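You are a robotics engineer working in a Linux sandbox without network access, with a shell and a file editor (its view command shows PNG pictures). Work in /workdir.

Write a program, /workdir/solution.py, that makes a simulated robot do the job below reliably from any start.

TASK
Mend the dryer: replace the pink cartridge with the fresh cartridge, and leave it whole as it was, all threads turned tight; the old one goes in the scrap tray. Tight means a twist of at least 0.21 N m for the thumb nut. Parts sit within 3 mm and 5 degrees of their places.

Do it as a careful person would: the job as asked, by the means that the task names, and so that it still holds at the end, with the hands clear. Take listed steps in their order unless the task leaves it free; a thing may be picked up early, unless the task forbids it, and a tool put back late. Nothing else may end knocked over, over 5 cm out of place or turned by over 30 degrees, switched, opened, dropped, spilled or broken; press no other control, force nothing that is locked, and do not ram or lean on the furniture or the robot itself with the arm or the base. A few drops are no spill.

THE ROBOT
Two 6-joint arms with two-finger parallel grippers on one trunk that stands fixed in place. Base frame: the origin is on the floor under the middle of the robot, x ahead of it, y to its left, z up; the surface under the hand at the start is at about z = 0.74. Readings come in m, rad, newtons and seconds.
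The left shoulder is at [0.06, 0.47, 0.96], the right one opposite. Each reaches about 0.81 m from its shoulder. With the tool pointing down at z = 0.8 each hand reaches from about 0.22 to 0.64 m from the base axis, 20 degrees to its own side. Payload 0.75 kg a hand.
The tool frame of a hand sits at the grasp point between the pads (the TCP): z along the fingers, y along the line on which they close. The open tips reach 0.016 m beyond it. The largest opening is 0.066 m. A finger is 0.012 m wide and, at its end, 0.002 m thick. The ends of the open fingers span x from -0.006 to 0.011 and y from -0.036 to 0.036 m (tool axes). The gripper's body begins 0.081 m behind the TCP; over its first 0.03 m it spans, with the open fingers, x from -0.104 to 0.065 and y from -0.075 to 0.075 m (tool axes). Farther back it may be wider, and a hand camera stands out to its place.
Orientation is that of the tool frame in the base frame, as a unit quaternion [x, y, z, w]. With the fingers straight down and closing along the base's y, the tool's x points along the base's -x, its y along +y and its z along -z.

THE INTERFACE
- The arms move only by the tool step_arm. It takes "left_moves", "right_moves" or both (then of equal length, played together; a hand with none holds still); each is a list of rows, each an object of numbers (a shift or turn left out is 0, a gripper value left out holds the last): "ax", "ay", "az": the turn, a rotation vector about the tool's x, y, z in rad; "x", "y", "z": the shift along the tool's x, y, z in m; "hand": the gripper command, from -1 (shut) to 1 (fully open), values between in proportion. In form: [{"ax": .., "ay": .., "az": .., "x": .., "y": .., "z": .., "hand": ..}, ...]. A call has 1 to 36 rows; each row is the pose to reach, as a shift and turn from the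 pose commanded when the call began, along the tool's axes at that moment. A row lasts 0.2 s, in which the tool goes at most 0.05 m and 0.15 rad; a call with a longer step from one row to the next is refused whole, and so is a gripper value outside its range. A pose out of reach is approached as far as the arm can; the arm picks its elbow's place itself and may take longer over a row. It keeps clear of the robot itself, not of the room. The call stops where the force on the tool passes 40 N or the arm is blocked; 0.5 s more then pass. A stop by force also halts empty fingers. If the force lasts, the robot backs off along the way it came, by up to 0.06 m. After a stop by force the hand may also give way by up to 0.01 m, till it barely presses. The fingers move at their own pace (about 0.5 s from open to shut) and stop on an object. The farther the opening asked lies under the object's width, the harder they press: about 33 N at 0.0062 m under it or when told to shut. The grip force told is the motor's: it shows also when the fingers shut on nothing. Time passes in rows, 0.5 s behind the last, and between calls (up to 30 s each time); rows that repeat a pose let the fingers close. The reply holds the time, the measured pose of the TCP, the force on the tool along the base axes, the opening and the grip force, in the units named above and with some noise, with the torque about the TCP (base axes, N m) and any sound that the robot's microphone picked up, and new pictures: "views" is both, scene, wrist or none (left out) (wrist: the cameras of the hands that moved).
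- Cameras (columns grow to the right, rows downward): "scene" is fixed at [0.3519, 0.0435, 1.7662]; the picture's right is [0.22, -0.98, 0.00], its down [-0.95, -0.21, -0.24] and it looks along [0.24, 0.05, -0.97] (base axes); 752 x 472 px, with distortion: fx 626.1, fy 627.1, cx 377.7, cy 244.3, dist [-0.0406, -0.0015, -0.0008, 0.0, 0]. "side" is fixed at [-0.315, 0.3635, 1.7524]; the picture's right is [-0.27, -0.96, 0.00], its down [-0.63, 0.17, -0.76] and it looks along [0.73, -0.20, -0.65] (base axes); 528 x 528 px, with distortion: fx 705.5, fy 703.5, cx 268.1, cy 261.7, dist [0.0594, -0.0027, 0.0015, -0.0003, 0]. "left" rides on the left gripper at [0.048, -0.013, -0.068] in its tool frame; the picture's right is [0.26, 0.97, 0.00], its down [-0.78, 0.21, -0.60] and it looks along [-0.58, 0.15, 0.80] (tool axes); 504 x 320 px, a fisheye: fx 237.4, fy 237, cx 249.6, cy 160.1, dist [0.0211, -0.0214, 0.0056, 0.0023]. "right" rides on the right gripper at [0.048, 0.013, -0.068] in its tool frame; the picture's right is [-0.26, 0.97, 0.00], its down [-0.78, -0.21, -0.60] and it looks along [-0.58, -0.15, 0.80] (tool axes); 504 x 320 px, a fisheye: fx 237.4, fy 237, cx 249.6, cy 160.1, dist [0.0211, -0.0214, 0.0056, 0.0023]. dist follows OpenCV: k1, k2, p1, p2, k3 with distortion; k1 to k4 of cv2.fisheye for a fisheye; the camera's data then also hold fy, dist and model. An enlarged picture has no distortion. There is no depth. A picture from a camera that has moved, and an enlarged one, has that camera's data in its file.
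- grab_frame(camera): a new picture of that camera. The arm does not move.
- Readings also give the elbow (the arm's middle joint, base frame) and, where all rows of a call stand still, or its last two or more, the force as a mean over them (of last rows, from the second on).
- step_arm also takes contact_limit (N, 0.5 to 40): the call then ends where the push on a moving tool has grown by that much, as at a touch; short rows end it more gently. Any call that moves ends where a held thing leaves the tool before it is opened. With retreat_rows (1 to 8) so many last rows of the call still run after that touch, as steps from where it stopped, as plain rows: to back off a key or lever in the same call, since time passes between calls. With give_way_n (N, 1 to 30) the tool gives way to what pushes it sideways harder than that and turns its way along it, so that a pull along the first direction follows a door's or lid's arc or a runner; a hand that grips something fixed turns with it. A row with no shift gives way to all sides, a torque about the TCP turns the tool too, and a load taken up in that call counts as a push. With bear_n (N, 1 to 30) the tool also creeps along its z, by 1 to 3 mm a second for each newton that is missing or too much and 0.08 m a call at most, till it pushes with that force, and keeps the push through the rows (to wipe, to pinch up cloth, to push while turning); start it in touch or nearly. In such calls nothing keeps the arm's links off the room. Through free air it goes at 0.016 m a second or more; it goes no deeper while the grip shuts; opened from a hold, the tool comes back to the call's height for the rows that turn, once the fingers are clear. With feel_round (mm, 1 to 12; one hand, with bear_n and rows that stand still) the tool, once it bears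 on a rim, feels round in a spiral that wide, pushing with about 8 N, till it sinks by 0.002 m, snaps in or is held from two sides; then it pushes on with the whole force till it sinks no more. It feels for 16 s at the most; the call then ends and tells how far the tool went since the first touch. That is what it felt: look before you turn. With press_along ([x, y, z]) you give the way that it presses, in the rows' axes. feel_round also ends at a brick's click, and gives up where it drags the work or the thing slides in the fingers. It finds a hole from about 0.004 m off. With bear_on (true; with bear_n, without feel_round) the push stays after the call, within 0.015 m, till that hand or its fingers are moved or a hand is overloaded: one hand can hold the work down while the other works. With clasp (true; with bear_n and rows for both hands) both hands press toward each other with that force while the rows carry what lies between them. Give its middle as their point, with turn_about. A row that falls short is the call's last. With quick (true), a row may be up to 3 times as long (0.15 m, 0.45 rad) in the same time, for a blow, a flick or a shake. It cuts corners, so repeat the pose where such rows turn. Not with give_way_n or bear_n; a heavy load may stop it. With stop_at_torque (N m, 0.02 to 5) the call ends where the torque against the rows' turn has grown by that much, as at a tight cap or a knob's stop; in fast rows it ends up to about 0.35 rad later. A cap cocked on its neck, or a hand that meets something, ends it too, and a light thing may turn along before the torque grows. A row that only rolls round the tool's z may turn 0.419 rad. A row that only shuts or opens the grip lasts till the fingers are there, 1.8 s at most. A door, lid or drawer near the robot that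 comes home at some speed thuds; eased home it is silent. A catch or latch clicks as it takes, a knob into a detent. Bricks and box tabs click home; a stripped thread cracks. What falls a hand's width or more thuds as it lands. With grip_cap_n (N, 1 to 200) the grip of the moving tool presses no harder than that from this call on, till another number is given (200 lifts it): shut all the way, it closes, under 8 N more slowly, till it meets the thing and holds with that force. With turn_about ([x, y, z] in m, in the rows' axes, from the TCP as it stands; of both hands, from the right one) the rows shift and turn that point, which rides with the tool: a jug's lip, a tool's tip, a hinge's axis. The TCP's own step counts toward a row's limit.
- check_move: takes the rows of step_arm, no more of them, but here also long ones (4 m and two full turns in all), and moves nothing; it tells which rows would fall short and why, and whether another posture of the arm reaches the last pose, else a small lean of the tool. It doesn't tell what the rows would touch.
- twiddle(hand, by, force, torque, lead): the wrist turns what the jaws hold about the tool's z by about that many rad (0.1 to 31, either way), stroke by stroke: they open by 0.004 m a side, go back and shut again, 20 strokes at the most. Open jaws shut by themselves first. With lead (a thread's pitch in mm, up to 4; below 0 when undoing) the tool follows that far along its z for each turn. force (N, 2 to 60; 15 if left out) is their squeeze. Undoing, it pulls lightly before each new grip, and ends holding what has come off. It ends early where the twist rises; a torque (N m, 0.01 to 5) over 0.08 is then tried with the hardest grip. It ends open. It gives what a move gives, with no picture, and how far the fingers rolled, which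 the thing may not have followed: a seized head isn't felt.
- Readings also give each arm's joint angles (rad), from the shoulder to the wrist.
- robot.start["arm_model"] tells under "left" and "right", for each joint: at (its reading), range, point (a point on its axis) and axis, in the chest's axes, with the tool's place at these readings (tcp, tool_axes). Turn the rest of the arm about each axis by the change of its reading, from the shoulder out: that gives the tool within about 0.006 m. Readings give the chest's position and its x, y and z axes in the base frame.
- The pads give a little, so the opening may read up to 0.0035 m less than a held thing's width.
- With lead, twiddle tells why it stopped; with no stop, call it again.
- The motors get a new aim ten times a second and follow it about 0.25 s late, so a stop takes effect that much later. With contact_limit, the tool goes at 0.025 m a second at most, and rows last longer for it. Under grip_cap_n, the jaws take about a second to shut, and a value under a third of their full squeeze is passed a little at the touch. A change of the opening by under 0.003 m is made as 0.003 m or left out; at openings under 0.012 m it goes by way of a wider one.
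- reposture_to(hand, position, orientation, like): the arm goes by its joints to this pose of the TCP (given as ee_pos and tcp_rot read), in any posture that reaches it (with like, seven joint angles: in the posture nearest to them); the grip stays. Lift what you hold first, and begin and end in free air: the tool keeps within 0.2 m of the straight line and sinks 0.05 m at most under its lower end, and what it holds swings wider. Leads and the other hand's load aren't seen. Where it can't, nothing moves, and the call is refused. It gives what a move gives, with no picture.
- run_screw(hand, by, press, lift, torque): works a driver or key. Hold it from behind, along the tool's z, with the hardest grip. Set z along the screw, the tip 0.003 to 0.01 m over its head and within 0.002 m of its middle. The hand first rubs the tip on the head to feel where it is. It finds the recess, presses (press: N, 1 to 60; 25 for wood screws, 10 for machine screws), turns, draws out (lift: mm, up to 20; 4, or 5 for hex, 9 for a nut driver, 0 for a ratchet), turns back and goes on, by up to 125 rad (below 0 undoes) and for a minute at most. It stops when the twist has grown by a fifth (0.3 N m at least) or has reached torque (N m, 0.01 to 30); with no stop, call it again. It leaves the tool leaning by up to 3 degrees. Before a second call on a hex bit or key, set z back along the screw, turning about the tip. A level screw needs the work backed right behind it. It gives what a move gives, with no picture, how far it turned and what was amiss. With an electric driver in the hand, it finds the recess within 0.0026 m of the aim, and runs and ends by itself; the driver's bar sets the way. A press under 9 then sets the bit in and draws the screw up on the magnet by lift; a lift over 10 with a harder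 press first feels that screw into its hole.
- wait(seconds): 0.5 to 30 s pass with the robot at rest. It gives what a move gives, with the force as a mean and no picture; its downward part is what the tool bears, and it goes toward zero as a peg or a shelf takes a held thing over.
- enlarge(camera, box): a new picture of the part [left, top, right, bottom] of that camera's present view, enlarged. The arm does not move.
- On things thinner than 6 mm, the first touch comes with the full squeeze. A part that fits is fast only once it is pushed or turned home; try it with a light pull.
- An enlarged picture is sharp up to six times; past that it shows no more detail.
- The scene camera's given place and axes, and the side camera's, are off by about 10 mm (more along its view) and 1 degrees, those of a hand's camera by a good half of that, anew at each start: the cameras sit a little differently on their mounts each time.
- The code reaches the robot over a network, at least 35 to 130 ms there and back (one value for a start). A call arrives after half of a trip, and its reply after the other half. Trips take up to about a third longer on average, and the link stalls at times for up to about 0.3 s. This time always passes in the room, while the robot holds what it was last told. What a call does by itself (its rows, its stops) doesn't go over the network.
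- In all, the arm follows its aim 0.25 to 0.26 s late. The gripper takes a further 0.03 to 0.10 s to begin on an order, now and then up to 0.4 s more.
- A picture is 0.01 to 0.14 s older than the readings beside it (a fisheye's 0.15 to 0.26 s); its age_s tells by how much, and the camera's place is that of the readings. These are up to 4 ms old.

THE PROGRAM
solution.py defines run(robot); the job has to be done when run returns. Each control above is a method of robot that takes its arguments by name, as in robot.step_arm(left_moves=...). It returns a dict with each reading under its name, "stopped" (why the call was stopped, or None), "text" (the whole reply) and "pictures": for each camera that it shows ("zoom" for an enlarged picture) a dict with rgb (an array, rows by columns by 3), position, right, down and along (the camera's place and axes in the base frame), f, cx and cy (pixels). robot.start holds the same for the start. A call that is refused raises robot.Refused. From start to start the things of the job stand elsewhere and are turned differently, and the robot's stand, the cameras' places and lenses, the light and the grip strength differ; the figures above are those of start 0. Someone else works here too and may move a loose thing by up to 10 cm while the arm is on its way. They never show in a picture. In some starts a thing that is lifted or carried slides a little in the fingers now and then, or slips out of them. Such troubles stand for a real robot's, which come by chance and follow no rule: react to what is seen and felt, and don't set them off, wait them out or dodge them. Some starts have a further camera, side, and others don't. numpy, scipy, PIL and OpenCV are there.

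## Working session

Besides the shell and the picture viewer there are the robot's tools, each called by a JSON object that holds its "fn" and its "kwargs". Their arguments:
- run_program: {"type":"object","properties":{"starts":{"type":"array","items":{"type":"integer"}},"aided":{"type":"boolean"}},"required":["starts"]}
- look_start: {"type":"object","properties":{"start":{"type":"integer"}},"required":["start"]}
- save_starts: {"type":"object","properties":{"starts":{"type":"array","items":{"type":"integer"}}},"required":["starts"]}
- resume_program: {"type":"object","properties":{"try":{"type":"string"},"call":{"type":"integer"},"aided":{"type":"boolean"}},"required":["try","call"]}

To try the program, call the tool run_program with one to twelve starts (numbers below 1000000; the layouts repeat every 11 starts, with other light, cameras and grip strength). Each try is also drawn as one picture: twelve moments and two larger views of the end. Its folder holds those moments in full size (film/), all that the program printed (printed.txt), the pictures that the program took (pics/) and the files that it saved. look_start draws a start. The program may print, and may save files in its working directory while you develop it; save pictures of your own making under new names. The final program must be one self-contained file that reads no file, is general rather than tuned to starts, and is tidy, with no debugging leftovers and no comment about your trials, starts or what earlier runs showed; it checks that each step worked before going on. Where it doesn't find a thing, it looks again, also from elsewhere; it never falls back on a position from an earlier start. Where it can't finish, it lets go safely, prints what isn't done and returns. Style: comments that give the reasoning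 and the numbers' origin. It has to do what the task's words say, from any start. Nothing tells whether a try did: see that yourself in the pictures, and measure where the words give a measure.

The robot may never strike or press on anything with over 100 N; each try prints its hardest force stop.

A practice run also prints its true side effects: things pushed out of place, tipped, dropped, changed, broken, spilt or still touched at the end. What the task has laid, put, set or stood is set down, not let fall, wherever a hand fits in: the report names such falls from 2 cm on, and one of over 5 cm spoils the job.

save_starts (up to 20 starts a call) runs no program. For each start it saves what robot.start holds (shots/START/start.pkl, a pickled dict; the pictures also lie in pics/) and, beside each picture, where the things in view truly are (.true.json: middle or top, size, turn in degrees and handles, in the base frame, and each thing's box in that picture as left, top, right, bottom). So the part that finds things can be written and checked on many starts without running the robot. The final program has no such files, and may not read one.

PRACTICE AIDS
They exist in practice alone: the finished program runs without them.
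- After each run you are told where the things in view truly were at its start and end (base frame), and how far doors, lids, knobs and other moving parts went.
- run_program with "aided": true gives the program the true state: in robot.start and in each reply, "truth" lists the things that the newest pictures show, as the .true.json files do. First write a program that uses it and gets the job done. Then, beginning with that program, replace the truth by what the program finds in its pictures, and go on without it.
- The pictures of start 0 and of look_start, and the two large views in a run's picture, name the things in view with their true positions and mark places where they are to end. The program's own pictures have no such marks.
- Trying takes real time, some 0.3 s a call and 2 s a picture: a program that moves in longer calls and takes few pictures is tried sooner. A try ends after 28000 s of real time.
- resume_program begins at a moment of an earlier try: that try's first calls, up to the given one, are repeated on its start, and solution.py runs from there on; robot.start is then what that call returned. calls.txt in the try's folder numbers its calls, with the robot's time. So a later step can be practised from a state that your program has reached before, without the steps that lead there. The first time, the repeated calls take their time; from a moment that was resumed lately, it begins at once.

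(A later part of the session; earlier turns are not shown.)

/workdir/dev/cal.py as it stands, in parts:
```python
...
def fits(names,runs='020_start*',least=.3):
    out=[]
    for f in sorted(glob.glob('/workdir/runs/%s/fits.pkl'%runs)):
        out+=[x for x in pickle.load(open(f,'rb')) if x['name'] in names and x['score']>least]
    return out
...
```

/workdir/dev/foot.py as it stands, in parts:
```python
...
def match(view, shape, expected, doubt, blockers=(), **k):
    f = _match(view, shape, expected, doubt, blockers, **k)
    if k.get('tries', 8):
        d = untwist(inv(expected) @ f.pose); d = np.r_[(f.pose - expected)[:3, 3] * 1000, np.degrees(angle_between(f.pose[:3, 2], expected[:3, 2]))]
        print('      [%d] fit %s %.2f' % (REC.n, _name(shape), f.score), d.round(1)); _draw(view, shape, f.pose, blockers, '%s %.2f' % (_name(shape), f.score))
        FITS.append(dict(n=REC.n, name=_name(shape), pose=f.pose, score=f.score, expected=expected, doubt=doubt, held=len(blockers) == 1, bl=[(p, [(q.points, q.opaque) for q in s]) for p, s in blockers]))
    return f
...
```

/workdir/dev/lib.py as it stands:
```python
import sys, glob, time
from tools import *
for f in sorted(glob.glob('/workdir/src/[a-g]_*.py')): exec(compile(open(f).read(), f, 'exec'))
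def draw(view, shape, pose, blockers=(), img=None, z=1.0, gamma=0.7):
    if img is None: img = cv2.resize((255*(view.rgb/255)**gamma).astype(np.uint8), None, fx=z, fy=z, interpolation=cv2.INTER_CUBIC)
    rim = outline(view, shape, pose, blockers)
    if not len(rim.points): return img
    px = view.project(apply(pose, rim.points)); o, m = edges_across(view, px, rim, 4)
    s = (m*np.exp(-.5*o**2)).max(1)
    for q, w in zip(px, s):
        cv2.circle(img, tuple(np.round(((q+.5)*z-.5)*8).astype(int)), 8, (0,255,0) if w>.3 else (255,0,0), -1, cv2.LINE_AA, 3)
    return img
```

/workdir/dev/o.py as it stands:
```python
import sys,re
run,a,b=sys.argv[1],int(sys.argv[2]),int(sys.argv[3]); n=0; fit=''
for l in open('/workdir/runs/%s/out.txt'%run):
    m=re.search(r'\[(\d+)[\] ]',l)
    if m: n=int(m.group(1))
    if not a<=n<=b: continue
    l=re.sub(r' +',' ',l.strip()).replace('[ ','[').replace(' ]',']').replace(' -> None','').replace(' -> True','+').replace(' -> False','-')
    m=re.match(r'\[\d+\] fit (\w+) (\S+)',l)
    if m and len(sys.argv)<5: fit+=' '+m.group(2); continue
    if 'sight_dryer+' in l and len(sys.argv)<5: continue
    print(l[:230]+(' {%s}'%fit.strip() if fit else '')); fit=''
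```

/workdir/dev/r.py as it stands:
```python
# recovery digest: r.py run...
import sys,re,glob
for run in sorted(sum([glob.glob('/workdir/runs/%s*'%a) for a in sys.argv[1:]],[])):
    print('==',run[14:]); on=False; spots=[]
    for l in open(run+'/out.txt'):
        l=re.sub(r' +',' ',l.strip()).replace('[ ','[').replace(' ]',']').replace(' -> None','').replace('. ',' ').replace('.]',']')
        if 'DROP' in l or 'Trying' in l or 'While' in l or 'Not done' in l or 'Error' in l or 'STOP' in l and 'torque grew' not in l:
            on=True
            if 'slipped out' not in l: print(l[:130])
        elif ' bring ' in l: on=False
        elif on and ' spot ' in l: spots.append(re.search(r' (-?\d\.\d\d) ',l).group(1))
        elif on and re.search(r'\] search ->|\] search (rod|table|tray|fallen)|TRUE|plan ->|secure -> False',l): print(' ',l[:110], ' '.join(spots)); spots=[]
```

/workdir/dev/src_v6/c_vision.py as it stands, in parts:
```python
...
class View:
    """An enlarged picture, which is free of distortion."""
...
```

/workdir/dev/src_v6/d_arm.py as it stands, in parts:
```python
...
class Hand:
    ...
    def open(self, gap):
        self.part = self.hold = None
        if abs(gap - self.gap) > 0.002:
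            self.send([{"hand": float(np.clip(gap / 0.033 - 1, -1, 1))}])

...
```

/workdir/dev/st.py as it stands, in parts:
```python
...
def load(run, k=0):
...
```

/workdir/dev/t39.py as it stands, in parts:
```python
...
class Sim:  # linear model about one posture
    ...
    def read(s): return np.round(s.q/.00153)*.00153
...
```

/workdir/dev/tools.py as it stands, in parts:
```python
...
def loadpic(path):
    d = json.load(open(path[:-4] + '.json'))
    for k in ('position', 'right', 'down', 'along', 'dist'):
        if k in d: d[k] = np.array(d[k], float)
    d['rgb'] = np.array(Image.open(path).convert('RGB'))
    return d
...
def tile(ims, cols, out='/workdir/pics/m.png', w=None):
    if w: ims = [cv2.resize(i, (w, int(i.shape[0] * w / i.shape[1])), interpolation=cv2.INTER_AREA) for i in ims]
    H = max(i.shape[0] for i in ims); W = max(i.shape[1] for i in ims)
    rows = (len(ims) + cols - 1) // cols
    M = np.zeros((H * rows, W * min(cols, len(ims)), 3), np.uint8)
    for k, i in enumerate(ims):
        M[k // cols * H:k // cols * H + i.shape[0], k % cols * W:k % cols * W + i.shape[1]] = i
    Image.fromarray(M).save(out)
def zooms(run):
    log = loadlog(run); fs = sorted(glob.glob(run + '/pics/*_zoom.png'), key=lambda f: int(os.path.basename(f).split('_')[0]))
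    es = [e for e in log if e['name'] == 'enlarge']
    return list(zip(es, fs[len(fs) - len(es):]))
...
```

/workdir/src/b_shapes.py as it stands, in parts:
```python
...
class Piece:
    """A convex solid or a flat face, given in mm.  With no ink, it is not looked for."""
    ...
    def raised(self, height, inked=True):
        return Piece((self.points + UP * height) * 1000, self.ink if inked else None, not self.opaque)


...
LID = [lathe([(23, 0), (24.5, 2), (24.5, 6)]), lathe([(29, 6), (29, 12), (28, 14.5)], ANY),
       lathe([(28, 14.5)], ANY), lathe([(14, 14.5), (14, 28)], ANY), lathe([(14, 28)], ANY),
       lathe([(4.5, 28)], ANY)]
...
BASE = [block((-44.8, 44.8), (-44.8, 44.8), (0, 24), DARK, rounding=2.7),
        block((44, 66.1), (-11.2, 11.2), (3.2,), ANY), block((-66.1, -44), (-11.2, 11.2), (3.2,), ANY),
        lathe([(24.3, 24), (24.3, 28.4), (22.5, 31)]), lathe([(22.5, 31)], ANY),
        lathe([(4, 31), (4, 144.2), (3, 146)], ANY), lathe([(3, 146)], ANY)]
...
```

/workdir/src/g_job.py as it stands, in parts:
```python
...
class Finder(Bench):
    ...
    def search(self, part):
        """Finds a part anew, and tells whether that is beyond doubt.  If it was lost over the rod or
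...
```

{"fn": "run_program", "kwargs": {"starts": [30,32,34,35,36,37,38,39,40,41,42,43]}}

```text
start 30: the program ran to its end; ended at 4721 s after 3501 calls; force stops 3, the hardest at 40 N; side effects: none; picture: runs/038_start30/film.png
truly, at the start (base frame, m): fresh cartridge middle [0.6, 0.137, 0.777], turned 135.0 degrees; clear jacket middle [0.521, 0.264, 0.809], turned -45.0 degrees; dryer lid middle [0.521, 0.264, 0.862], turned -45.0 degrees; thumb nut middle [0.521, 0.264, 0.884], turned -45.0 degrees; pink cartridge middle [0.521, 0.264, 0.808], turned -45.0 degrees; gel tray top [0.404, 0.055, 0.744], turned -47.0 degrees; leaflet middle [0.66, 0.371, 0.873], turned -44.0 degrees
truly, at the end (base frame, m): fresh cartridge middle [0.521, 0.264, 0.808], turned 89.0 degrees; clear jacket middle [0.521, 0.263, 0.809], turned -51.0 degrees; dryer lid middle [0.521, 0.263, 0.862], turned -41.0 degrees; thumb nut middle [0.521, 0.264, 0.89], turned -159.0 degrees; pink cartridge middle [0.393, 0.049, 0.781], turned -123.0 degrees; gel tray top [0.405, 0.055, 0.744], turned -47.0 degrees; safety goggles middle [0.415, 0.766, 0.777], turned -30.0 degrees
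Trying again: the nut slipped out
Trying again: the nut does not go onto the rod
Trying again: the nut does not go onto the rod
Trying again: the nut does not go onto the rod
Trying again: the nut does not go onto the rod
Giving up: the nut would not go to the rod
Not done: the nut to the rod
Not done: the pink cartridge to the tray
cpu 1112

start 32: the program ran to its end; ended at 872 s after 568 calls; force stops 0; side effects: none; picture: runs/038_start32/film.png
truly, at the start (base frame, m): fresh cartridge middle [0.641, 0.179, 0.777], turned 68.0 degrees; clear jacket middle [0.521, 0.264, 0.809], turned -45.0 degrees; dryer lid middle [0.521, 0.264, 0.862], turned -45.0 degrees; thumb nut middle [0.521, 0.264, 0.884], turned -45.0 degrees; pink cartridge middle [0.521, 0.264, 0.808], turned -45.0 degrees; gel tray top [0.381, 0.04, 0.744], turned -20.0 degrees; scrap tray middle [0.381, 0.04, 0.757], turned -20.0 degrees; leaflet middle [0.653, 0.46, 0.873], turned -56.0 degrees; safety goggles middle [0.415, 0.766, 0.777], turned -30.0 degrees
truly, at the end (base frame, m): fresh cartridge middle [0.521, 0.264, 0.808], turned 130.0 degrees; clear jacket middle [0.522, 0.264, 0.809], turned -45.0 degrees; dryer lid middle [0.521, 0.264, 0.862], turned -47.0 degrees; thumb nut middle [0.521, 0.264, 0.884], turned -131.0 degrees; pink cartridge middle [0.387, 0.04, 0.781], turned -89.0 degrees; gel tray top [0.381, 0.04, 0.744], turned -20.0 degrees; safety goggles middle [0.415, 0.766, 0.777], turned -30.0 degrees; leaflet middle [0.653, 0.46, 0.873], turned -56.0 degrees
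cpu 182

start 34: the program ran to its end; ended at 900 s after 587 calls; force stops 0; side effects: none; picture: runs/038_start34/film.png
truly, at the start (base frame, m): fresh cartridge middle [0.631, 0.107, 0.777], turned 78.0 degrees; clear jacket middle [0.556, 0.228, 0.809], turned -45.0 degrees; dryer lid middle [0.556, 0.228, 0.862], turned -45.0 degrees; thumb nut middle [0.556, 0.228, 0.884], turned -45.0 degrees; pink cartridge middle [0.556, 0.228, 0.808], turned -45.0 degrees; gel tray top [0.458, 0.056, 0.744], turned -7.0 degrees; scrap tray middle [0.458, 0.056, 0.757], turned -7.0 degrees
truly, at the end (base frame, m): fresh cartridge middle [0.556, 0.228, 0.808], turned 80.0 degrees; clear jacket middle [0.557, 0.228, 0.809], turned -47.0 degrees; dryer lid middle [0.557, 0.229, 0.862], turned -52.0 degrees; thumb nut middle [0.556, 0.228, 0.884], turned -131.0 degrees; pink cartridge middle [0.462, 0.064, 0.781], turned -79.0 degrees; gel tray top [0.458, 0.056, 0.744], turned -7.0 degrees; safety goggles middle [0.45, 0.73, 0.777], turned -30.0 degrees
Trying again: the lid is not where it was
cpu 211

start 35: the program ran to its end; ended at 1041 s after 608 calls; force stops 0; side effects: none; picture: runs/038_start35/film.png
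truly, at the start (base frame, m): fresh cartridge middle [0.654, 0.139, 0.777], turned -158.0 degrees; clear jacket middle [0.556, 0.228, 0.809], turned -45.0 degrees; dryer lid middle [0.556, 0.228, 0.862], turned -45.0 degrees; thumb nut middle [0.556, 0.228, 0.884], turned -45.0 degrees; pink cartridge middle [0.556, 0.228, 0.808], turned -45.0 degrees; gel tray top [0.596, -0.128, 0.744], turned -65.0 degrees; scrap tray middle [0.596, -0.128, 0.757], turned -65.0 degrees
truly, at the end (base frame, m): fresh cartridge middle [0.556, 0.228, 0.808], turned -52.0 degrees; clear jacket middle [0.557, 0.228, 0.809], turned -46.0 degrees; dryer lid middle [0.556, 0.229, 0.862], turned -48.0 degrees; thumb nut middle [0.556, 0.228, 0.884], turned -132.0 degrees; pink cartridge middle [0.598, -0.126, 0.781], turned -79.0 degrees; gel tray top [0.596, -0.128, 0.744], turned -65.0 degrees; safety goggles middle [0.45, 0.73, 0.777], turned -30.0 degrees
cpu 284

start 36: the program ran to its end; ended at 818 s after 525 calls; force stops 0; side effects: none; picture: runs/038_start36/film.png
truly, at the start (base frame, m): fresh cartridge middle [0.384, 0.252, 0.777], turned -173.0 degrees; clear jacket middle [0.45, 0.334, 0.809], turned -45.0 degrees; dryer lid middle [0.45, 0.334, 0.862], turned -45.0 degrees; thumb nut middle [0.45, 0.334, 0.884], turned -45.0 degrees; pink cartridge middle [0.45, 0.334, 0.808], turned -45.0 degrees; gel tray top [0.346, 0.027, 0.744], turned -31.0 degrees; leaflet middle [0.581, 0.511, 0.873], turned -30.0 degrees
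truly, at the end (base frame, m): fresh cartridge middle [0.45, 0.334, 0.808], turned -92.0 degrees; clear jacket middle [0.45, 0.334, 0.809], turned -44.0 degrees; dryer lid middle [0.451, 0.334, 0.862], turned -49.0 degrees; thumb nut middle [0.45, 0.334, 0.884], turned -142.0 degrees; pink cartridge middle [0.348, 0.028, 0.781], turned -113.0 degrees; gel tray top [0.346, 0.027, 0.744], turned -31.0 degrees; safety goggles middle [0.344, 0.836, 0.777], turned -30.0 degrees; leaflet middle [0.581, 0.511, 0.873], turned -30.0 degrees
Trying again: the lid is not where it was
cpu 178

start 37: the program ran to its end; ended at 817 s after 523 calls; force stops 0; side effects: none; picture: runs/038_start37/film.png
truly, at the start (base frame, m): fresh cartridge middle [0.48, 0.187, 0.777], turned -4.0 degrees; clear jacket middle [0.486, 0.299, 0.809], turned -45.0 degrees; dryer lid middle [0.486, 0.299, 0.862], turned -45.0 degrees; thumb nut middle [0.486, 0.299, 0.884], turned -45.0 degrees; pink cartridge middle [0.486, 0.299, 0.808], turned -45.0 degrees; gel tray top [0.504, -0.008, 0.744], turned -64.0 degrees; scrap tray middle [0.504, -0.008, 0.757], turned -64.0 degrees; leaflet middle [0.674, 0.347, 0.873], turned -48.0 degrees
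truly, at the end (base frame, m): fresh cartridge middle [0.486, 0.299, 0.808], turned 38.0 degrees; clear jacket middle [0.487, 0.299, 0.809], turned -49.0 degrees; dryer lid middle [0.486, 0.299, 0.862], turned -45.0 degrees; thumb nut middle [0.486, 0.299, 0.884], turned -135.0 degrees; pink cartridge middle [0.491, 0.005, 0.781], turned -70.0 degrees; gel tray top [0.504, -0.008, 0.744], turned -64.0 degrees; safety goggles middle [0.38, 0.801, 0.777], turned -30.0 degrees
cpu 178

start 38: the program ran to its end; ended at 1100 s after 622 calls; force stops 0; side effects: none; picture: runs/038_start38/film.png
truly, at the start (base frame, m): fresh cartridge middle [0.69, 0.166, 0.777], turned -118.0 degrees; clear jacket middle [0.556, 0.228, 0.809], turned -45.0 degrees; dryer lid middle [0.556, 0.228, 0.862], turned -45.0 degrees; thumb nut middle [0.556, 0.228, 0.884], turned -45.0 degrees; pink cartridge middle [0.556, 0.228, 0.808], turned -45.0 degrees; gel tray top [0.496, -0.007, 0.744], turned 160.0 degrees; scrap tray middle [0.496, -0.007, 0.757], turned 160.0 degrees; leaflet middle [0.722, 0.409, 0.873], turned -44.0 degrees
truly, at the end (base frame, m): fresh cartridge middle [0.557, 0.228, 0.808], turned 139.0 degrees; clear jacket middle [0.557, 0.228, 0.809], turned -53.0 degrees; dryer lid middle [0.557, 0.228, 0.862], turned -48.0 degrees; thumb nut middle [0.556, 0.228, 0.884], turned -135.0 degrees; pink cartridge middle [0.495, -0.003, 0.781], turned -104.0 degrees; gel tray top [0.496, -0.007, 0.744], turned 160.0 degrees; safety goggles middle [0.45, 0.73, 0.777], turned -30.0 degrees
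Trying again: the jacket slipped out
Trying again: the pink cartridge slipped out
cpu 336

start 39: the program ran to its end; ended at 890 s after 562 calls; force stops 0; side effects: none; picture: runs/038_start39/film.png
truly, at the start (base frame, m): fresh cartridge middle [0.598, 0.15, 0.777], turned -13.0 degrees; clear jacket middle [0.486, 0.299, 0.809], turned -45.0 degrees; dryer lid middle [0.486, 0.299, 0.862], turned -45.0 degrees; thumb nut middle [0.486, 0.299, 0.884], turned -45.0 degrees; pink cartridge middle [0.486, 0.299, 0.808], turned -45.0 degrees; gel tray top [0.518, -0.041, 0.744], turned -74.0 degrees; leaflet middle [0.599, 0.446, 0.873], turned -35.0 degrees
truly, at the end (base frame, m): fresh cartridge middle [0.486, 0.3, 0.808], turned -4.0 degrees; clear jacket middle [0.486, 0.299, 0.809], turned -46.0 degrees; dryer lid middle [0.486, 0.3, 0.862], turned -44.0 degrees; thumb nut middle [0.486, 0.299, 0.884], turned -127.0 degrees; pink cartridge middle [0.518, -0.041, 0.781], turned -41.0 degrees; gel tray top [0.518, -0.041, 0.744], turned -74.0 degrees; safety goggles middle [0.38, 0.801, 0.777], turned -30.0 degrees; leaflet middle [0.599, 0.446, 0.873], turned -35.0 degrees
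cpu 195

start 40: the program ran to its end; ended at 873 s after 563 calls; force stops 0; side effects: none; picture: runs/038_start40/film.png
truly, at the start (base frame, m): fresh cartridge middle [0.597, 0.191, 0.777], turned -87.0 degrees; clear jacket middle [0.556, 0.299, 0.809], turned -45.0 degrees; dryer lid middle [0.556, 0.299, 0.862], turned -45.0 degrees; thumb nut middle [0.556, 0.299, 0.884], turned -45.0 degrees; pink cartridge middle [0.556, 0.299, 0.808], turned -45.0 degrees; gel tray top [0.467, -0.019, 0.744], turned -71.0 degrees; scrap tray middle [0.467, -0.019, 0.757], turned -71.0 degrees
truly, at the end (base frame, m): fresh cartridge middle [0.556, 0.299, 0.808], turned -63.0 degrees; clear jacket middle [0.556, 0.299, 0.809], turned -48.0 degrees; dryer lid middle [0.557, 0.299, 0.862], turned -44.0 degrees; thumb nut middle [0.556, 0.299, 0.884], turned -129.0 degrees; pink cartridge middle [0.451, -0.004, 0.781], turned -75.0 degrees; gel tray top [0.466, -0.019, 0.744], turned -71.0 degrees; safety goggles middle [0.45, 0.801, 0.777], turned -30.0 degrees
cpu 192

start 41: the program ran to its end; ended at 844 s after 558 calls; force stops 0; side effects: none; picture: runs/038_start41/film.png
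truly, at the start (base frame, m): fresh cartridge middle [0.6, 0.137, 0.777], turned 135.0 degrees; clear jacket middle [0.521, 0.264, 0.809], turned -45.0 degrees; dryer lid middle [0.521, 0.264, 0.862], turned -45.0 degrees; thumb nut middle [0.521, 0.264, 0.884], turned -45.0 degrees; pink cartridge middle [0.521, 0.264, 0.808], turned -45.0 degrees; gel tray top [0.404, 0.055, 0.744], turned -47.0 degrees; scrap tray middle [0.404, 0.055, 0.757], turned -47.0 degrees; leaflet middle [0.66, 0.371, 0.873], turned -44.0 degrees
truly, at the end (base frame, m): fresh cartridge middle [0.521, 0.264, 0.808], turned 114.0 degrees; clear jacket middle [0.521, 0.264, 0.809], turned -46.0 degrees; dryer lid middle [0.522, 0.264, 0.862], turned -44.0 degrees; thumb nut middle [0.521, 0.264, 0.884], turned -135.0 degrees; pink cartridge middle [0.401, 0.058, 0.781], turned -117.0 degrees; gel tray top [0.405, 0.055, 0.744], turned -47.0 degrees; safety goggles middle [0.415, 0.766, 0.777], turned -30.0 degrees
cpu 190

start 42: the program ran to its end; ended at 842 s after 546 calls; force stops 0; side effects: none; picture: runs/038_start42/film.png
truly, at the start (base frame, m): fresh cartridge middle [0.525, 0.191, 0.777], turned 134.0 degrees; clear jacket middle [0.486, 0.299, 0.809], turned -45.0 degrees; dryer lid middle [0.486, 0.299, 0.862], turned -45.0 degrees; thumb nut middle [0.486, 0.299, 0.884], turned -45.0 degrees; pink cartridge middle [0.486, 0.299, 0.808], turned -45.0 degrees; gel tray top [0.437, -0.027, 0.744], turned -74.0 degrees; scrap tray middle [0.437, -0.027, 0.757], turned -74.0 degrees
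truly, at the end (base frame, m): fresh cartridge middle [0.486, 0.3, 0.808], turned 145.0 degrees; clear jacket middle [0.486, 0.299, 0.809], turned -43.0 degrees; dryer lid middle [0.486, 0.3, 0.862], turned -42.0 degrees; thumb nut middle [0.486, 0.299, 0.884], turned -129.0 degrees; pink cartridge middle [0.417, -0.009, 0.781], turned -77.0 degrees; gel tray top [0.437, -0.027, 0.744], turned -74.0 degrees; safety goggles middle [0.379, 0.801, 0.777], turned -30.0 degrees
cpu 178

start 43: the program ran to its end; ended at 904 s after 588 calls; force stops 0; side effects: none; picture: runs/038_start43/film.png
truly, at the start (base frame, m): fresh cartridge middle [0.641, 0.179, 0.777], turned 68.0 degrees; clear jacket middle [0.521, 0.264, 0.809], turned -45.0 degrees; dryer lid middle [0.521, 0.264, 0.862], turned -45.0 degrees; thumb nut middle [0.521, 0.264, 0.884], turned -45.0 degrees; pink cartridge middle [0.521, 0.264, 0.808], turned -45.0 degrees; gel tray top [0.381, 0.04, 0.744], turned -20.0 degrees
truly, at the end (base frame, m): fresh cartridge middle [0.522, 0.264, 0.808], turned 129.0 degrees; clear jacket middle [0.521, 0.264, 0.809], turned -48.0 degrees; dryer lid middle [0.522, 0.264, 0.862], turned -46.0 degrees; thumb nut middle [0.521, 0.264, 0.884], turned -146.0 degrees; pink cartridge middle [0.379, 0.039, 0.781], turned -76.0 degrees; gel tray top [0.381, 0.04, 0.744], turned -20.0 degrees; safety goggles middle [0.415, 0.766, 0.777], turned -30.0 degrees; leaflet middle [0.653, 0.459, 0.873], turned -56.0 degrees
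cpu 196
```

```bash
cd /workdir/dev; for r in ../runs/038*; do echo -n "$(basename $r | cut -c5-) $(grep -h 'tighten ->' $r/out.txt | awk '{printf "%s %.3f; ", $4,$5}') "; done; echo; python3 r.py 038_start30 | cut -c1-150 | head -60; grep -n " bring " ../runs/038_start30/out.txt
```

```text
start30  start32 True 0.350;  start34 True 0.360;  start35 True 0.360;  start36 True 0.380;  start37 True 0.330;  start38 True 0.345;  start39 True 0.395;  start40 True 0.345;  start41 True 0.335;  start42 True 0.375;  start43 True 0.465;  
== 038_start30
[354] STOP stopped in row 8 (left hand): the held thing left the tool; the commanded pose is now the measured one
  [359] search -> True table [356 255 785] tilt 0 (3s) 0.51
  [359] plan -> Leg(0.02 left lean 0 rod[519.1 266.3 764]) 
  [363] plan -> Leg(0.06 left lean 0 rod[519.1 266.3 764]) 
[438] STOP stopped in row 5 (left hand): the held thing left the tool; the commanded pose is now the measured one
  [443] search -> True table [353 485 754] tilt 0 (8s) 0.42
  [443] plan -> Leg(0.05 left lean 0 rod[519.1 266.3 848]) 
Trying again: the nut does not go onto the rod
  [753] search -> True table [350 377 748] tilt 0 (3s) 0.55
  [753] plan -> Leg(0.02 left lean 0 rod[519.1 266.3 875.5]) 
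[882] STOP stopped in row 2 (left hand): the force on the tool passed its limit at 40 N (the readings are from after the stop); th
Trying again: the left arm was stopped: stopped in row 2 (left hand): the force on the tool passed its limit at 40 N (the readings
[892] STOP stopped in row 4 (left hand): the force on the tool passed its limit at 40 N (the readings are from after the stop); th
While getting clear: the left arm was stopped: stopped in row 4 (left hand): the force on the tool passed its limit at 40 N (the r
[896] STOP stopped in row 4 (left hand): the held thing left the tool; the commanded pose is now the measured one
  [907] search -> False rod [519 266 888] tilt 0 (44s) 0.05 0.07 0.07 0.14 0.09 0.06
  [907] plan -> Leg(0.02 left lean 0 rod[519.1 266.3 875.5]) 
Trying again: the nut does not go onto the rod
  [1145] search -> True table [353 359 748] tilt 0 (4s) 0.55
  [1145] plan -> Leg(0.02 left lean 0 rod[519.1 266.3 875.5]) 
Trying again: the nut does not go onto the rod
  [1381] search -> True table [353 363 748] tilt 0 0.49
  [1381] plan -> Leg(0.02 left lean 0 rod[519.1 266.3 875.5]) 
Trying again: the nut does not go onto the rod
  [1607] search -> True table [352 361 748] tilt 0 (3s) 0.48
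  [1607] plan -> Leg(0.02 left lean 0 rod[519.1 266.3 875.5]) 
Trying again: the nut does not go onto the rod
  [1873] search -> True table [354 362 748] tilt 0 (3s) 0.55
  [1873] plan -> Leg(0.02 left lean 0 rod[519.1 266.3 875.5]) 
Trying again: the nut does not go onto the rod
  [2121] search -> True table [354 362 748] tilt 0 (4s) 0.54
  [2121] plan -> Leg(0.02 left lean 0 rod[519.1 266.3 875.5]) 
[2270] STOP stopped in row 3 (left hand): the force on the tool passed its limit at 40 N (the readings are from after the stop); t
Trying again: the left arm was stopped: stopped in row 3 (left hand): the force on the tool passed its limit at 40 N (the readings
[2274] STOP stopped in row 3 (left hand): the held thing left the tool; the commanded pose is now the measured one
  [2284] search -> False rod [519 266 888] tilt 0 (44s) 0.04 0.08 0.07 0.12 0.08 0.06
  [2284] plan -> Leg(0.02 left lean 0 rod[519.1 266.3 875.5]) 
[2305] STOP stopped in row 6 (left hand): the held thing left the tool; the commanded pose is now the measured one
  [2315] search -> False rod [519 266 888] tilt 0 (58s) 0.05 0.11 0.07 0.06 0.09 0.14
  [2315] plan -> Leg(0.02 left lean 0 rod[519.1 266.3 875.5]) 
Trying again: the nut does not go onto the rod
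  [2578] search -> True table [353 399 748] tilt 0 (4s) 0.54
  [2578] plan -> Leg(0.02 left lean 0 rod[519.1 266.3 875.5]) 
Trying again: the nut does not go onto the rod
  [2816] search -> True table [352 400 748] tilt 0 (3s) 0.54
  [2816] plan -> Leg(0.02 left lean 0 rod[519.1 266.3 875.5]) 
Trying again: the nut does not go onto the rod
  [3048] search -> True table [352 400 748] tilt 0 (4s) 0.55
  [3048] plan -> Leg(0.02 left lean 0 rod[519.1 266.3 875.5]) 
Trying again: the nut does not go onto the rod
  [3291] search -> True table [353 400 748] tilt 0 (4s) 0.54
  [3291] plan -> Leg(0.02 left lean 0 rod[519.1 266.3 875.5]) 
Not done: the nut to the rod
Not done: the pink cartridge to the tray
4:[9 t16] bring nut table
33:[113 t174] bring lid table
55:[151 t227] bring jacket table
78:[189 t298] bring pink tray
101:[235 t376] bring fresh rod
159:[340 t534] bring jacket rod
218:[428 t658] bring lid rod
267:[498 t761] bring nut rod
```

```bash
cd /workdir/dev && python3 o.py 038_start30 498 680 | cut -c1-200 | head -75
```

```text
[498] sight_part lid [0. -0.5 107.1] tilt 0.0 err [-3.7 -0.8 -1.2 -2.4 -1.1 -2.1] {0.46 0.44}
[498] secure+
[498 t761] bring nut rod
[498] plan -> Leg(0.12 left lean 0 rod[519.1 266.3 875.5])
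[498 t761] pick nut left lean 0
[502] sight_part nut [-135.5 72.1 -0.1] tilt 0.0 err [2.7 3.6 0.3 -2.8 -0.1 -3.] {0.59}
[507] sight_part nut [-135.4 72.3 -0.] tilt 0.0 err [2.7 3.1 -0.2 -2.8 -0.1 -3.] {0.54}
[514] sight_hold+ pinch [-0.2 0.3 13.5] tilt [0.3 1.2] gap 30.7 {0.54}
[514 t785] mount L
[517] sight_hold+ pinch [-0.2 0.2 13.7] tilt [0.3 1.2] gap 30.7 {0.55}
[517] sight_both -> [542.7 305.7 897.8] foot [23.6 39.3 157.8] tilt [-0.2 -0.] {0.39}
[526] sight_hold+ pinch [-0.2 0.2 13.6] tilt [0.3 1.4] gap 30.7 {0.58}
[526] sight_both -> [517.6 263.5 897.5] foot [-1.5 -2.8 157.5] tilt [2.5 -1.3] {0.40}
[529] sight_hold+ pinch [-0.2 0.2 13.6] tilt [0.3 1.4] gap 30.7 {0.57}
[529] sight_both -> [519.8 265.9 892.5] foot [0.6 -0.4 152.6] tilt [-0.3 -0.1] {0.48}
[529] line_up -> [519.7 266.6 911.6] foot [0.6 -0.4 152.6] tilt [-0.3 -0.1] (3s)
[533] lower- foot [0.8 -0.4 150.7] tilt [-0.9 0.4] dz 1.8 0.1 0.0 -0.0 lat 0.7 0.2 0.8 0.9
[535] sight_hold+ pinch [-0.2 0.2 13.6] tilt [0.2 1.4] gap 30.7 {0.56}
[535] sight_both -> [520.3 265.9 890.5] foot [1.2 -0.4 150.5] tilt [-1. 0.3] {0.50}
[541] sight_hold+ pinch [-0.2 0.2 13.6] tilt [0.3 1.3] gap 30.4 {0.59}
[541] sight_both -> [519.4 265.9 891.9] foot [0.2 -0.4 151.9] tilt [0.5 -0.3] {0.49}
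[541] line_up -> [519.6 266.6 911.6] foot [0.2 -0.4 151.9] tilt [0.5 -0.3]
[547] lower- foot [0.2 -3.3 147.8] tilt [-0.5 0.4] dz 1.6 1.2 1.2 0.0 0.1 0.0 lat 0.9 1.0 2.4 2.5 2.4 2.5
[549] sight_hold+ pinch [0.6 0.2 13.7] tilt [3.2 1.5] gap 30.7 {0.57}
[549] sight_both -> [519.4 262.7 887.8] foot [0.3 -3.6 147.8] tilt [1.2 -2.] {0.48}
[558] sight_hold+ pinch [0.8 0.2 13.8] tilt [5.1 1.8] gap 30.7 {0.61}
[558] sight_both -> [520.2 266.1 892.] foot [1.1 -0.2 152.] tilt [0.9 -1.8] {0.50}
[558] line_up -> [518.7 267.7 911.7] foot [1.1 -0.2 152.] tilt [0.9 -1.8]
[562] lower- foot [1.9 -0.9 150.5] tilt [0.2 -1.4] dz 1.1 0.3 0.1 -0.0 lat 0.2 1.2 1.1 1.2
[564] sight_hold+ pinch [0.8 0.2 13.8] tilt [5.1 1.8] gap 30.7 {0.60}
[564] sight_both -> [520.9 265.4 890.7] foot [1.8 -1. 150.8] tilt [0.1 -1.5] {0.50}
[572] sight_hold+ pinch [0.8 0.2 13.8] tilt [5.1 1.8] gap 30.7 {0.60}
[572] sight_both -> [518.6 268.2 891.9] foot [-0.5 1.9 151.9] tilt [-0.2 0.1] {0.50}
[572] line_up -> [518.3 268.2 911.6] foot [-0.5 1.9 151.9] tilt [-0.2 0.1]
[576] lower- foot [0.6 0.1 150.5] tilt [-0.8 0.3] dz 1.2 0.3 -0.0 -0.0 lat 1.0 0.6 1.4 1.4
[578] sight_hold+ pinch [0.8 0.2 13.8] tilt [5.2 1.8] gap 30.7 {0.61}
[578] sight_both -> [519.2 266.2 890.4] foot [0.1 -0.1 150.5] tilt [-0.8 0.2] {0.51}
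[582] sight_hold+ pinch [0.8 0.2 13.8] tilt [5.1 1.5] gap 30.7 {0.58}
[582] sight_both -> [542.3 305.9 897.8] foot [23.2 39.6 157.8] tilt [-0.1 -0.2] {0.48}
[587] sight_hold+ pinch [0.8 0.2 13.9] tilt [5.3 1.6] gap 30.7 {0.64}
[587] sight_both -> [517.1 263.5 898.3] foot [-2. -2.8 158.3] tilt [1.8 -1.1] {0.45}
[591] sight_hold+ pinch [0.8 0.2 13.8] tilt [5.3 1.6] gap 30.7 {0.61}
[591] sight_both -> [519.8 266.2 892.7] foot [0.6 -0.1 152.7] tilt [-0.2 -0.2] {0.50}
[593] sight_hold+ pinch [0.8 0.2 13.8] tilt [5.2 1.5] gap 30.7 {0.60}
[593] sight_both -> [519.7 266.3 892.9] foot [0.5 -0.1 152.9] tilt [-0.2 -0.2] {0.51}
[593] line_up -> [518.4 268.3 911.7] foot [0.5 -0.1 152.9] tilt [-0.2 -0.2]
[598] lower- foot [1.3 -0.4 150.5] tilt [-1.3 0.4] dz 1.9 0.5 -0.0 -0.0 0.1 lat 0.5 0.8 1.2 1.3 1.3
[600] sight_hold+ pinch [0.8 0.2 13.8] tilt [5.2 1.5] gap 30.7 {0.59}
[600] sight_both -> [520.3 265.7 890.6] foot [1.2 -0.6 150.7] tilt [-1.4 0.3] {0.50}
[606] sight_hold+ pinch [0.8 0.2 13.8] tilt [5.3 1.5] gap 30.7 {0.61}
[606] sight_both -> [519.7 264.5 891.7] foot [0.5 -1.8 151.7] tilt [0. -0.1] {0.51}
[608] sight_hold+ pinch [0.8 0.2 13.8] tilt [5.3 1.4] gap 30.7 {0.61}
[608] sight_both -> [519.2 264.3 891.7] foot [0.1 -2.1 151.7] tilt [0. -0.1] {0.51}
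[613] sight_hold+ pinch [0.8 0.2 13.8] tilt [5.4 1.4] gap 30.7 {0.61}
[613] sight_both -> [520.6 265.1 892.7] foot [1.5 -1.2 152.7] tilt [-0. -0.2] {0.51}
[613] line_up -> [518.2 268.2 911.7] foot [1.5 -1.2 152.7] tilt [-0. -0.2] (4s)
[617] lower- foot [2.8 -1.6 150.5] tilt [-1.1 0.3] dz 1.7 0.1 0.1 0.3 lat 0.7 1.1 1.4 1.7
[619] sight_hold+ pinch [0.8 0.2 13.8] tilt [5.3 1.5] gap 30.7 {0.59}
[619] sight_both -> [521.9 264.4 890.7] foot [2.7 -2. 150.7] tilt [-1.3 0.2] {0.50}
[624] sight_hold+ pinch [0.8 0.2 13.8] tilt [5.4 1.6] gap 30.7 {0.61}
[624] sight_both -> [520.4 267.9 890.6] foot [1.3 1.6 150.6] tilt [-0.1 0.1] {0.51}
[624] line_up -> [518.2 268.3 911.7] foot [1.3 1.6 150.6] tilt [-0.1 0.1]
[628] lower- foot [2.2 1.1 150.4] tilt [-0.9 0.4] dz 0.1 0.1 0.1 -0.0 lat 0.6 1.0 1.0 1.3
[630] sight_hold+ pinch [0.8 0.2 13.8] tilt [5.4 1.4] gap 30.7 {0.60}
[630] sight_both -> [521.5 267.3 890.6] foot [2.3 0.9 150.6] tilt [-0.9 0.5] {0.50}
[637] sight_hold+ pinch [0.8 0.2 13.8] tilt [5.5 1.3] gap 30.7 {0.60}
[637] sight_both -> [516.7 265.9 890.9] foot [-2.5 -0.4 150.9] tilt [1.2 -0.5] {0.50}
[645] sight_hold+ pinch [0.8 0.2 13.8] tilt [5.5 1.3] gap 30.7 {0.60}
[645] sight_both -> [517. 266.4 891.2] foot [-2.1 0.1 151.2] tilt [0.2 0.] {0.51}
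[645] line_up -> [518.1 268.2 911.6] foot [-2.1 0.1 151.2] tilt [0.2 0.] (3s)
[649] lower- foot [-0.3 -0.6 150.4] tilt [-0.8 0.5] dz 0.5 0.2 -0.0 0.1 lat 0.6 0.8 1.0 1.1
[651] sight_hold+ pinch [0.8 0.2 13.8] tilt [5.5 1.1] gap 30.7 {0.61}
[651] sight_both -> [518.5 265.6 890.5] foot [-0.6 -0.8 150.5] tilt [-0.7 0.6] {0.52}
[655] sight_hold+ pinch [0.7 0.2 13.9] tilt [5.8 1.] gap 30.0 {0.56}
[655] sight_both -> [541.3 307.9 900.7] foot [22.2 41.6 160.7] tilt [-0.6 0.8] {0.41}
```

```bash
cd /workdir/dev && cat m.py; python3 m.py 038_start30 517 529 535 549 582 498; grep "sight_dryer" ../runs/038_start30/out.txt | awk '{n=substr($1,2)+0} n>470 && n<600 || n<120' | cut -c1-100
```

```text
from tools import *
import sys
ims=[cv2.imread('/workdir/runs/%s/dbg/%03d.jpg'%(sys.argv[1],int(n)))[...,::-1] for n in sys.argv[2:]]
tile(ims,min(3,len(ims)) if len(ims)!=4 else 2)
    [13] sight_dryer -> True err [-0.91  2.55 -1.17 -3.45 -0.27 -2.2 ] 
    [17] sight_dryer -> True err [-3.92 -0.68 -0.07 -2.58 -1.78 -2.45] 
    [117] sight_dryer -> True err [-3.25 -0.96 -1.59 -2.51 -1.06 -2.13] 
    [471] sight_dryer -> True err [-2.79 -0.26 -0.87 -2.7  -1.   -2.28] 
    [498] sight_dryer -> True err [-3.67 -0.9  -1.2  -2.46 -1.1  -2.09] 
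    [517] sight_dryer -> True err [-0.59 -1.25  0.14 -2.39 -1.68 -2.42] 
    [526] sight_dryer -> True err [-1.17 -4.43  5.11 -1.66  0.35 -2.58] 
    [529] sight_dryer -> True err [-1.22 -4.54  5.85 -1.62  0.26 -2.47] 
    [535] sight_dryer -> True err [-1.26 -4.7   5.81 -1.53  0.26 -2.41] 
    [541] sight_dryer -> True err [-1.28 -4.82  5.53 -1.55  0.19 -2.44] 
    [549] sight_dryer -> True err [-1.47 -4.76  5.58 -1.39  0.2  -2.41] 
    [558] sight_dryer -> True err [-1.39 -5.1   6.07 -1.31  0.02 -2.29] 
    [564] sight_dryer -> True err [-1.57 -5.21  6.25 -1.16 -0.07 -2.22] 
    [572] sight_dryer -> True err [-1.48 -5.06  6.57 -1.03 -0.24 -2.18] 
    [578] sight_dryer -> True err [-1.89 -5.41  6.57 -0.99 -0.31 -2.19] 
    [582] sight_dryer -> True err [-0.68 -1.38 -0.79 -2.37 -1.78 -2.63] 
    [587] sight_dryer -> True err [-1.85 -4.2   5.79 -1.58  0.03 -2.4 ] 
    [591] sight_dryer -> True err [-1.29 -4.44  6.49 -1.31 -0.08 -2.29] 
    [593] sight_dryer -> True err [-1.27 -4.64  6.63 -1.23 -0.06 -2.29] 
```

View /workdir/pics/m.png

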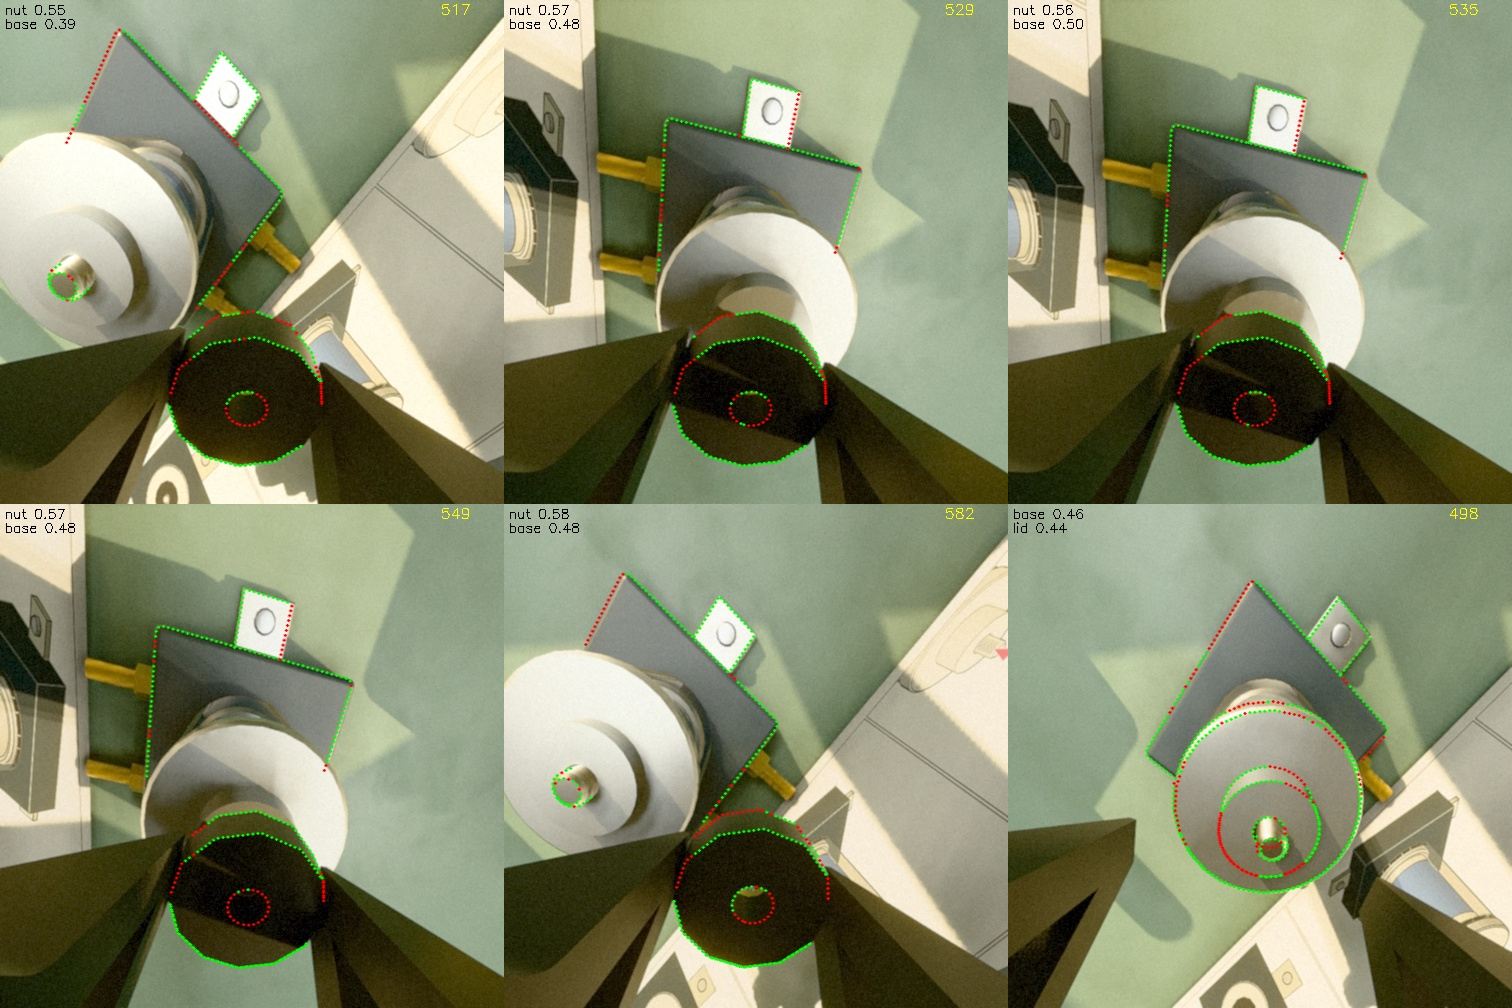

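```bash
cd /workdir/dev && cat > t97.py <<'E'
# dryer fit with the lid as a landmark, on logged nut mounts
from lib import *
import re
np.set_printoptions(precision=1,floatmode='fixed',sign=' ')
def blk(f,keep):
    out=[]
    for p,s in f['bl']:
        out.append((p,[Piece(q*1000,None,not o) for q,o in s]))
    return out
for r in sorted(sum([glob.glob('/workdir/runs/%s*'%a) for a in sys.argv[1:]],[])):
    L=open(r+'/out.txt').read().split('\n'); a=[i for i,l in enumerate(L) if 'bring nut rod' in l]
    if not a: continue
    ns=[]
    for l in L[a[0]:]:
        if ' pick ' in l and ns or 'tighten' in l or 'get_clear' in l and ns: break
        m=re.search(r'\[(\d+)\] sight_both',l)
        if m: ns.append(int(m.group(1)))
    F=pickle.load(open(r+'/fits.pkl','rb')); Z=dict((e['n'],f) for e,f in zooms(r)); s=''
    for n in ([535,549,564] if '038_start30' in r else ns[-1:]):
        nut=[f for f in F if f['n']==n and f['name']=='nut'][0]; b=[f for f in F if f['n']==n and f['name']=='base'][-1]
        v=View(loadpic(Z[n])); bl=blk(b,0); lid=[x for x in bl[2:] if abs(x[1][0].points[:,2].max()-.006)<1e-4]
        bl2=[x for x in bl if not any(x is y for y in lid)]
        f=match(v,BASE+[p.raised(.108) for p in LID],b['expected'],b['doubt'],bl2)
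        s+=' | %s %.2f -> %s %.2f'%((inv(b['pose'])@nut['pose'])[:3,3]*1e3,b['score'],(inv(f.pose)@nut['pose'])[:3,3]*1e3,f.score)
    print(r[14:],s,flush=True)
E
export OMP_NUM_THREADS=1; (python3 t97.py 034 > o1.txt 2>&1 & python3 t97.py 038 > o2.txt 2>&1; wait); cat o1.txt o2.txt
```

```text
034_start19  | [   0.4    0.3  143.5] 0.64 -> [ -0.9  -0.3 142.8] 0.58
034_start21  | [  0.3  -0.0 143.3] 0.68 -> [ -0.2  -0.3 143.0] 0.64
034_start22  | [ -0.5   0.2 143.3] 0.71 -> [ -0.7  -0.6 142.9] 0.65
034_start23  | [   0.1    0.3  142.5] 0.57 -> [ -0.3  -0.4 142.4] 0.56
034_start24  | [ -0.2   1.1 143.1] 0.59 -> [ -1.3   0.1 142.3] 0.54
034_start25  | [   0.1    1.2  143.2] 0.62 -> [ -1.0  -0.5 142.8] 0.55
034_start26  | [ -0.1   1.4 142.8] 0.59 -> [ -1.1  -0.5 142.2] 0.54
034_start27  | [  0.2  -0.1 143.3] 0.65 -> [ -0.9  -0.3 142.7] 0.62
034_start28  | [ -0.7   0.4 143.1] 0.68 -> [ -0.7  -0.7 142.8] 0.64
034_start29  | [ -0.5   0.6 143.1] 0.65 -> [ -0.0  -0.3 142.9] 0.64
034_start31  | [ -0.3   1.0 143.2] 0.58 -> [ -0.8  -0.7 142.7] 0.56
038_start30  | [   1.1    0.6  150.5] 0.50 -> [ -0.7   1.4 150.3] 0.32 | [  2.9  -2.1 147.8] 0.48 -> [  1.3  -1.1 147.5] 0.32 | [   1.9    0.8  150.8] 0.50 -> [   0.2    2.6  150.6] 0.32
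038_start32  | [   0.5    0.4  143.3] 0.57 -> [ -0.6  -0.4 142.7] 0.54
038_start34  | [   0.4    0.2  143.5] 0.69 -> [ -0.6  -0.6 142.7] 0.62
038_start35  | [ -0.5  -0.1 143.2] 0.70 -> [  0.1  -0.1 142.9] 0.69
038_start36  | [   0.1    0.2  143.0] 0.66 -> [ -0.9  -0.2 142.6] 0.64
038_start37  | [ -0.2   0.3 143.5] 0.68 -> [ -0.8  -0.3 142.9] 0.64
038_start38  | [   0.4    1.0  143.6] 0.62 -> [ -0.9  -0.5 142.8] 0.58
038_start39  | [ -0.3   0.6 143.0] 0.63 -> [ -0.6  -0.7 142.7] 0.63
038_start40  | [   0.5    0.6  143.5] 0.58 -> [ -0.6  -0.7 142.8] 0.52
038_start41  | [   0.5    0.6  143.3] 0.66 -> [ -0.9  -0.4 142.4] 0.59
038_start42  | [ -0.8   0.7 142.9] 0.60 -> [  0.0  -0.4 142.8] 0.60
038_start43  | [   0.2    0.0  143.5] 0.71 -> [ -0.8  -0.3 142.6] 0.63
```

```bash
cd /workdir/dev && cat > t98.py <<'E'
from lib import *
np.set_printoptions(precision=1,floatmode='fixed',sign=' ')
r='/workdir/runs/038_start30'; F=pickle.load(open(r+'/fits.pkl','rb')); Z=dict((e['n'],f) for e,f in zooms(r)); ims=[]
D=[f for f in F if f['n']==526 and f['name']=='base'][0]['doubt']
for n in (517,526,535,549,582,587):
    nut=[f for f in F if f['n']==n and f['name']=='nut'][0]; b=[f for f in F if f['n']==n and f['name']=='base'][-1]
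    v=View(loadpic(Z[n])); bl=[(p,[Piece(q*1000,None,not o) for q,o in s]) for p,s in b['bl']]; bl2=[x for k,x in enumerate(bl) if k<2 or abs(x[1][0].points[:,2].max()-.006)>1e-4]
    S=BASE+[p.raised(.108) for p in LID]; f=match(v,S,b['expected'],D*2 if n in(535,549) else b['doubt'],bl2)
    print(n,'%s %.2f -> %s %.2f'%((inv(b['pose'])@nut['pose'])[:3,3]*1e3,b['score'],(inv(f.pose)@nut['pose'])[:3,3]*1e3,f.score)); ims.append(draw(v,S,f.pose,bl2))
tile(ims,3)
E
python3 t98.py
```

```text
517 [-14.7  43.4 157.8] 0.39 -> [-14.6  43.4 157.1] 0.34
526 [  1.2  -3.0 157.5] 0.40 -> [ -3.5  -1.3 151.0] 0.43
535 [   1.1    0.6  150.5] 0.50 -> [ -3.3   2.7 144.0] 0.46
549 [  2.9  -2.1 147.8] 0.48 -> [ -1.5   0.1 141.5] 0.46
582 [-15.1  43.3 157.8] 0.48 -> [-15.2  43.3 157.4] 0.39
587 [  0.8  -3.3 158.3] 0.45 -> [ -3.1  -0.9 151.8] 0.50
```

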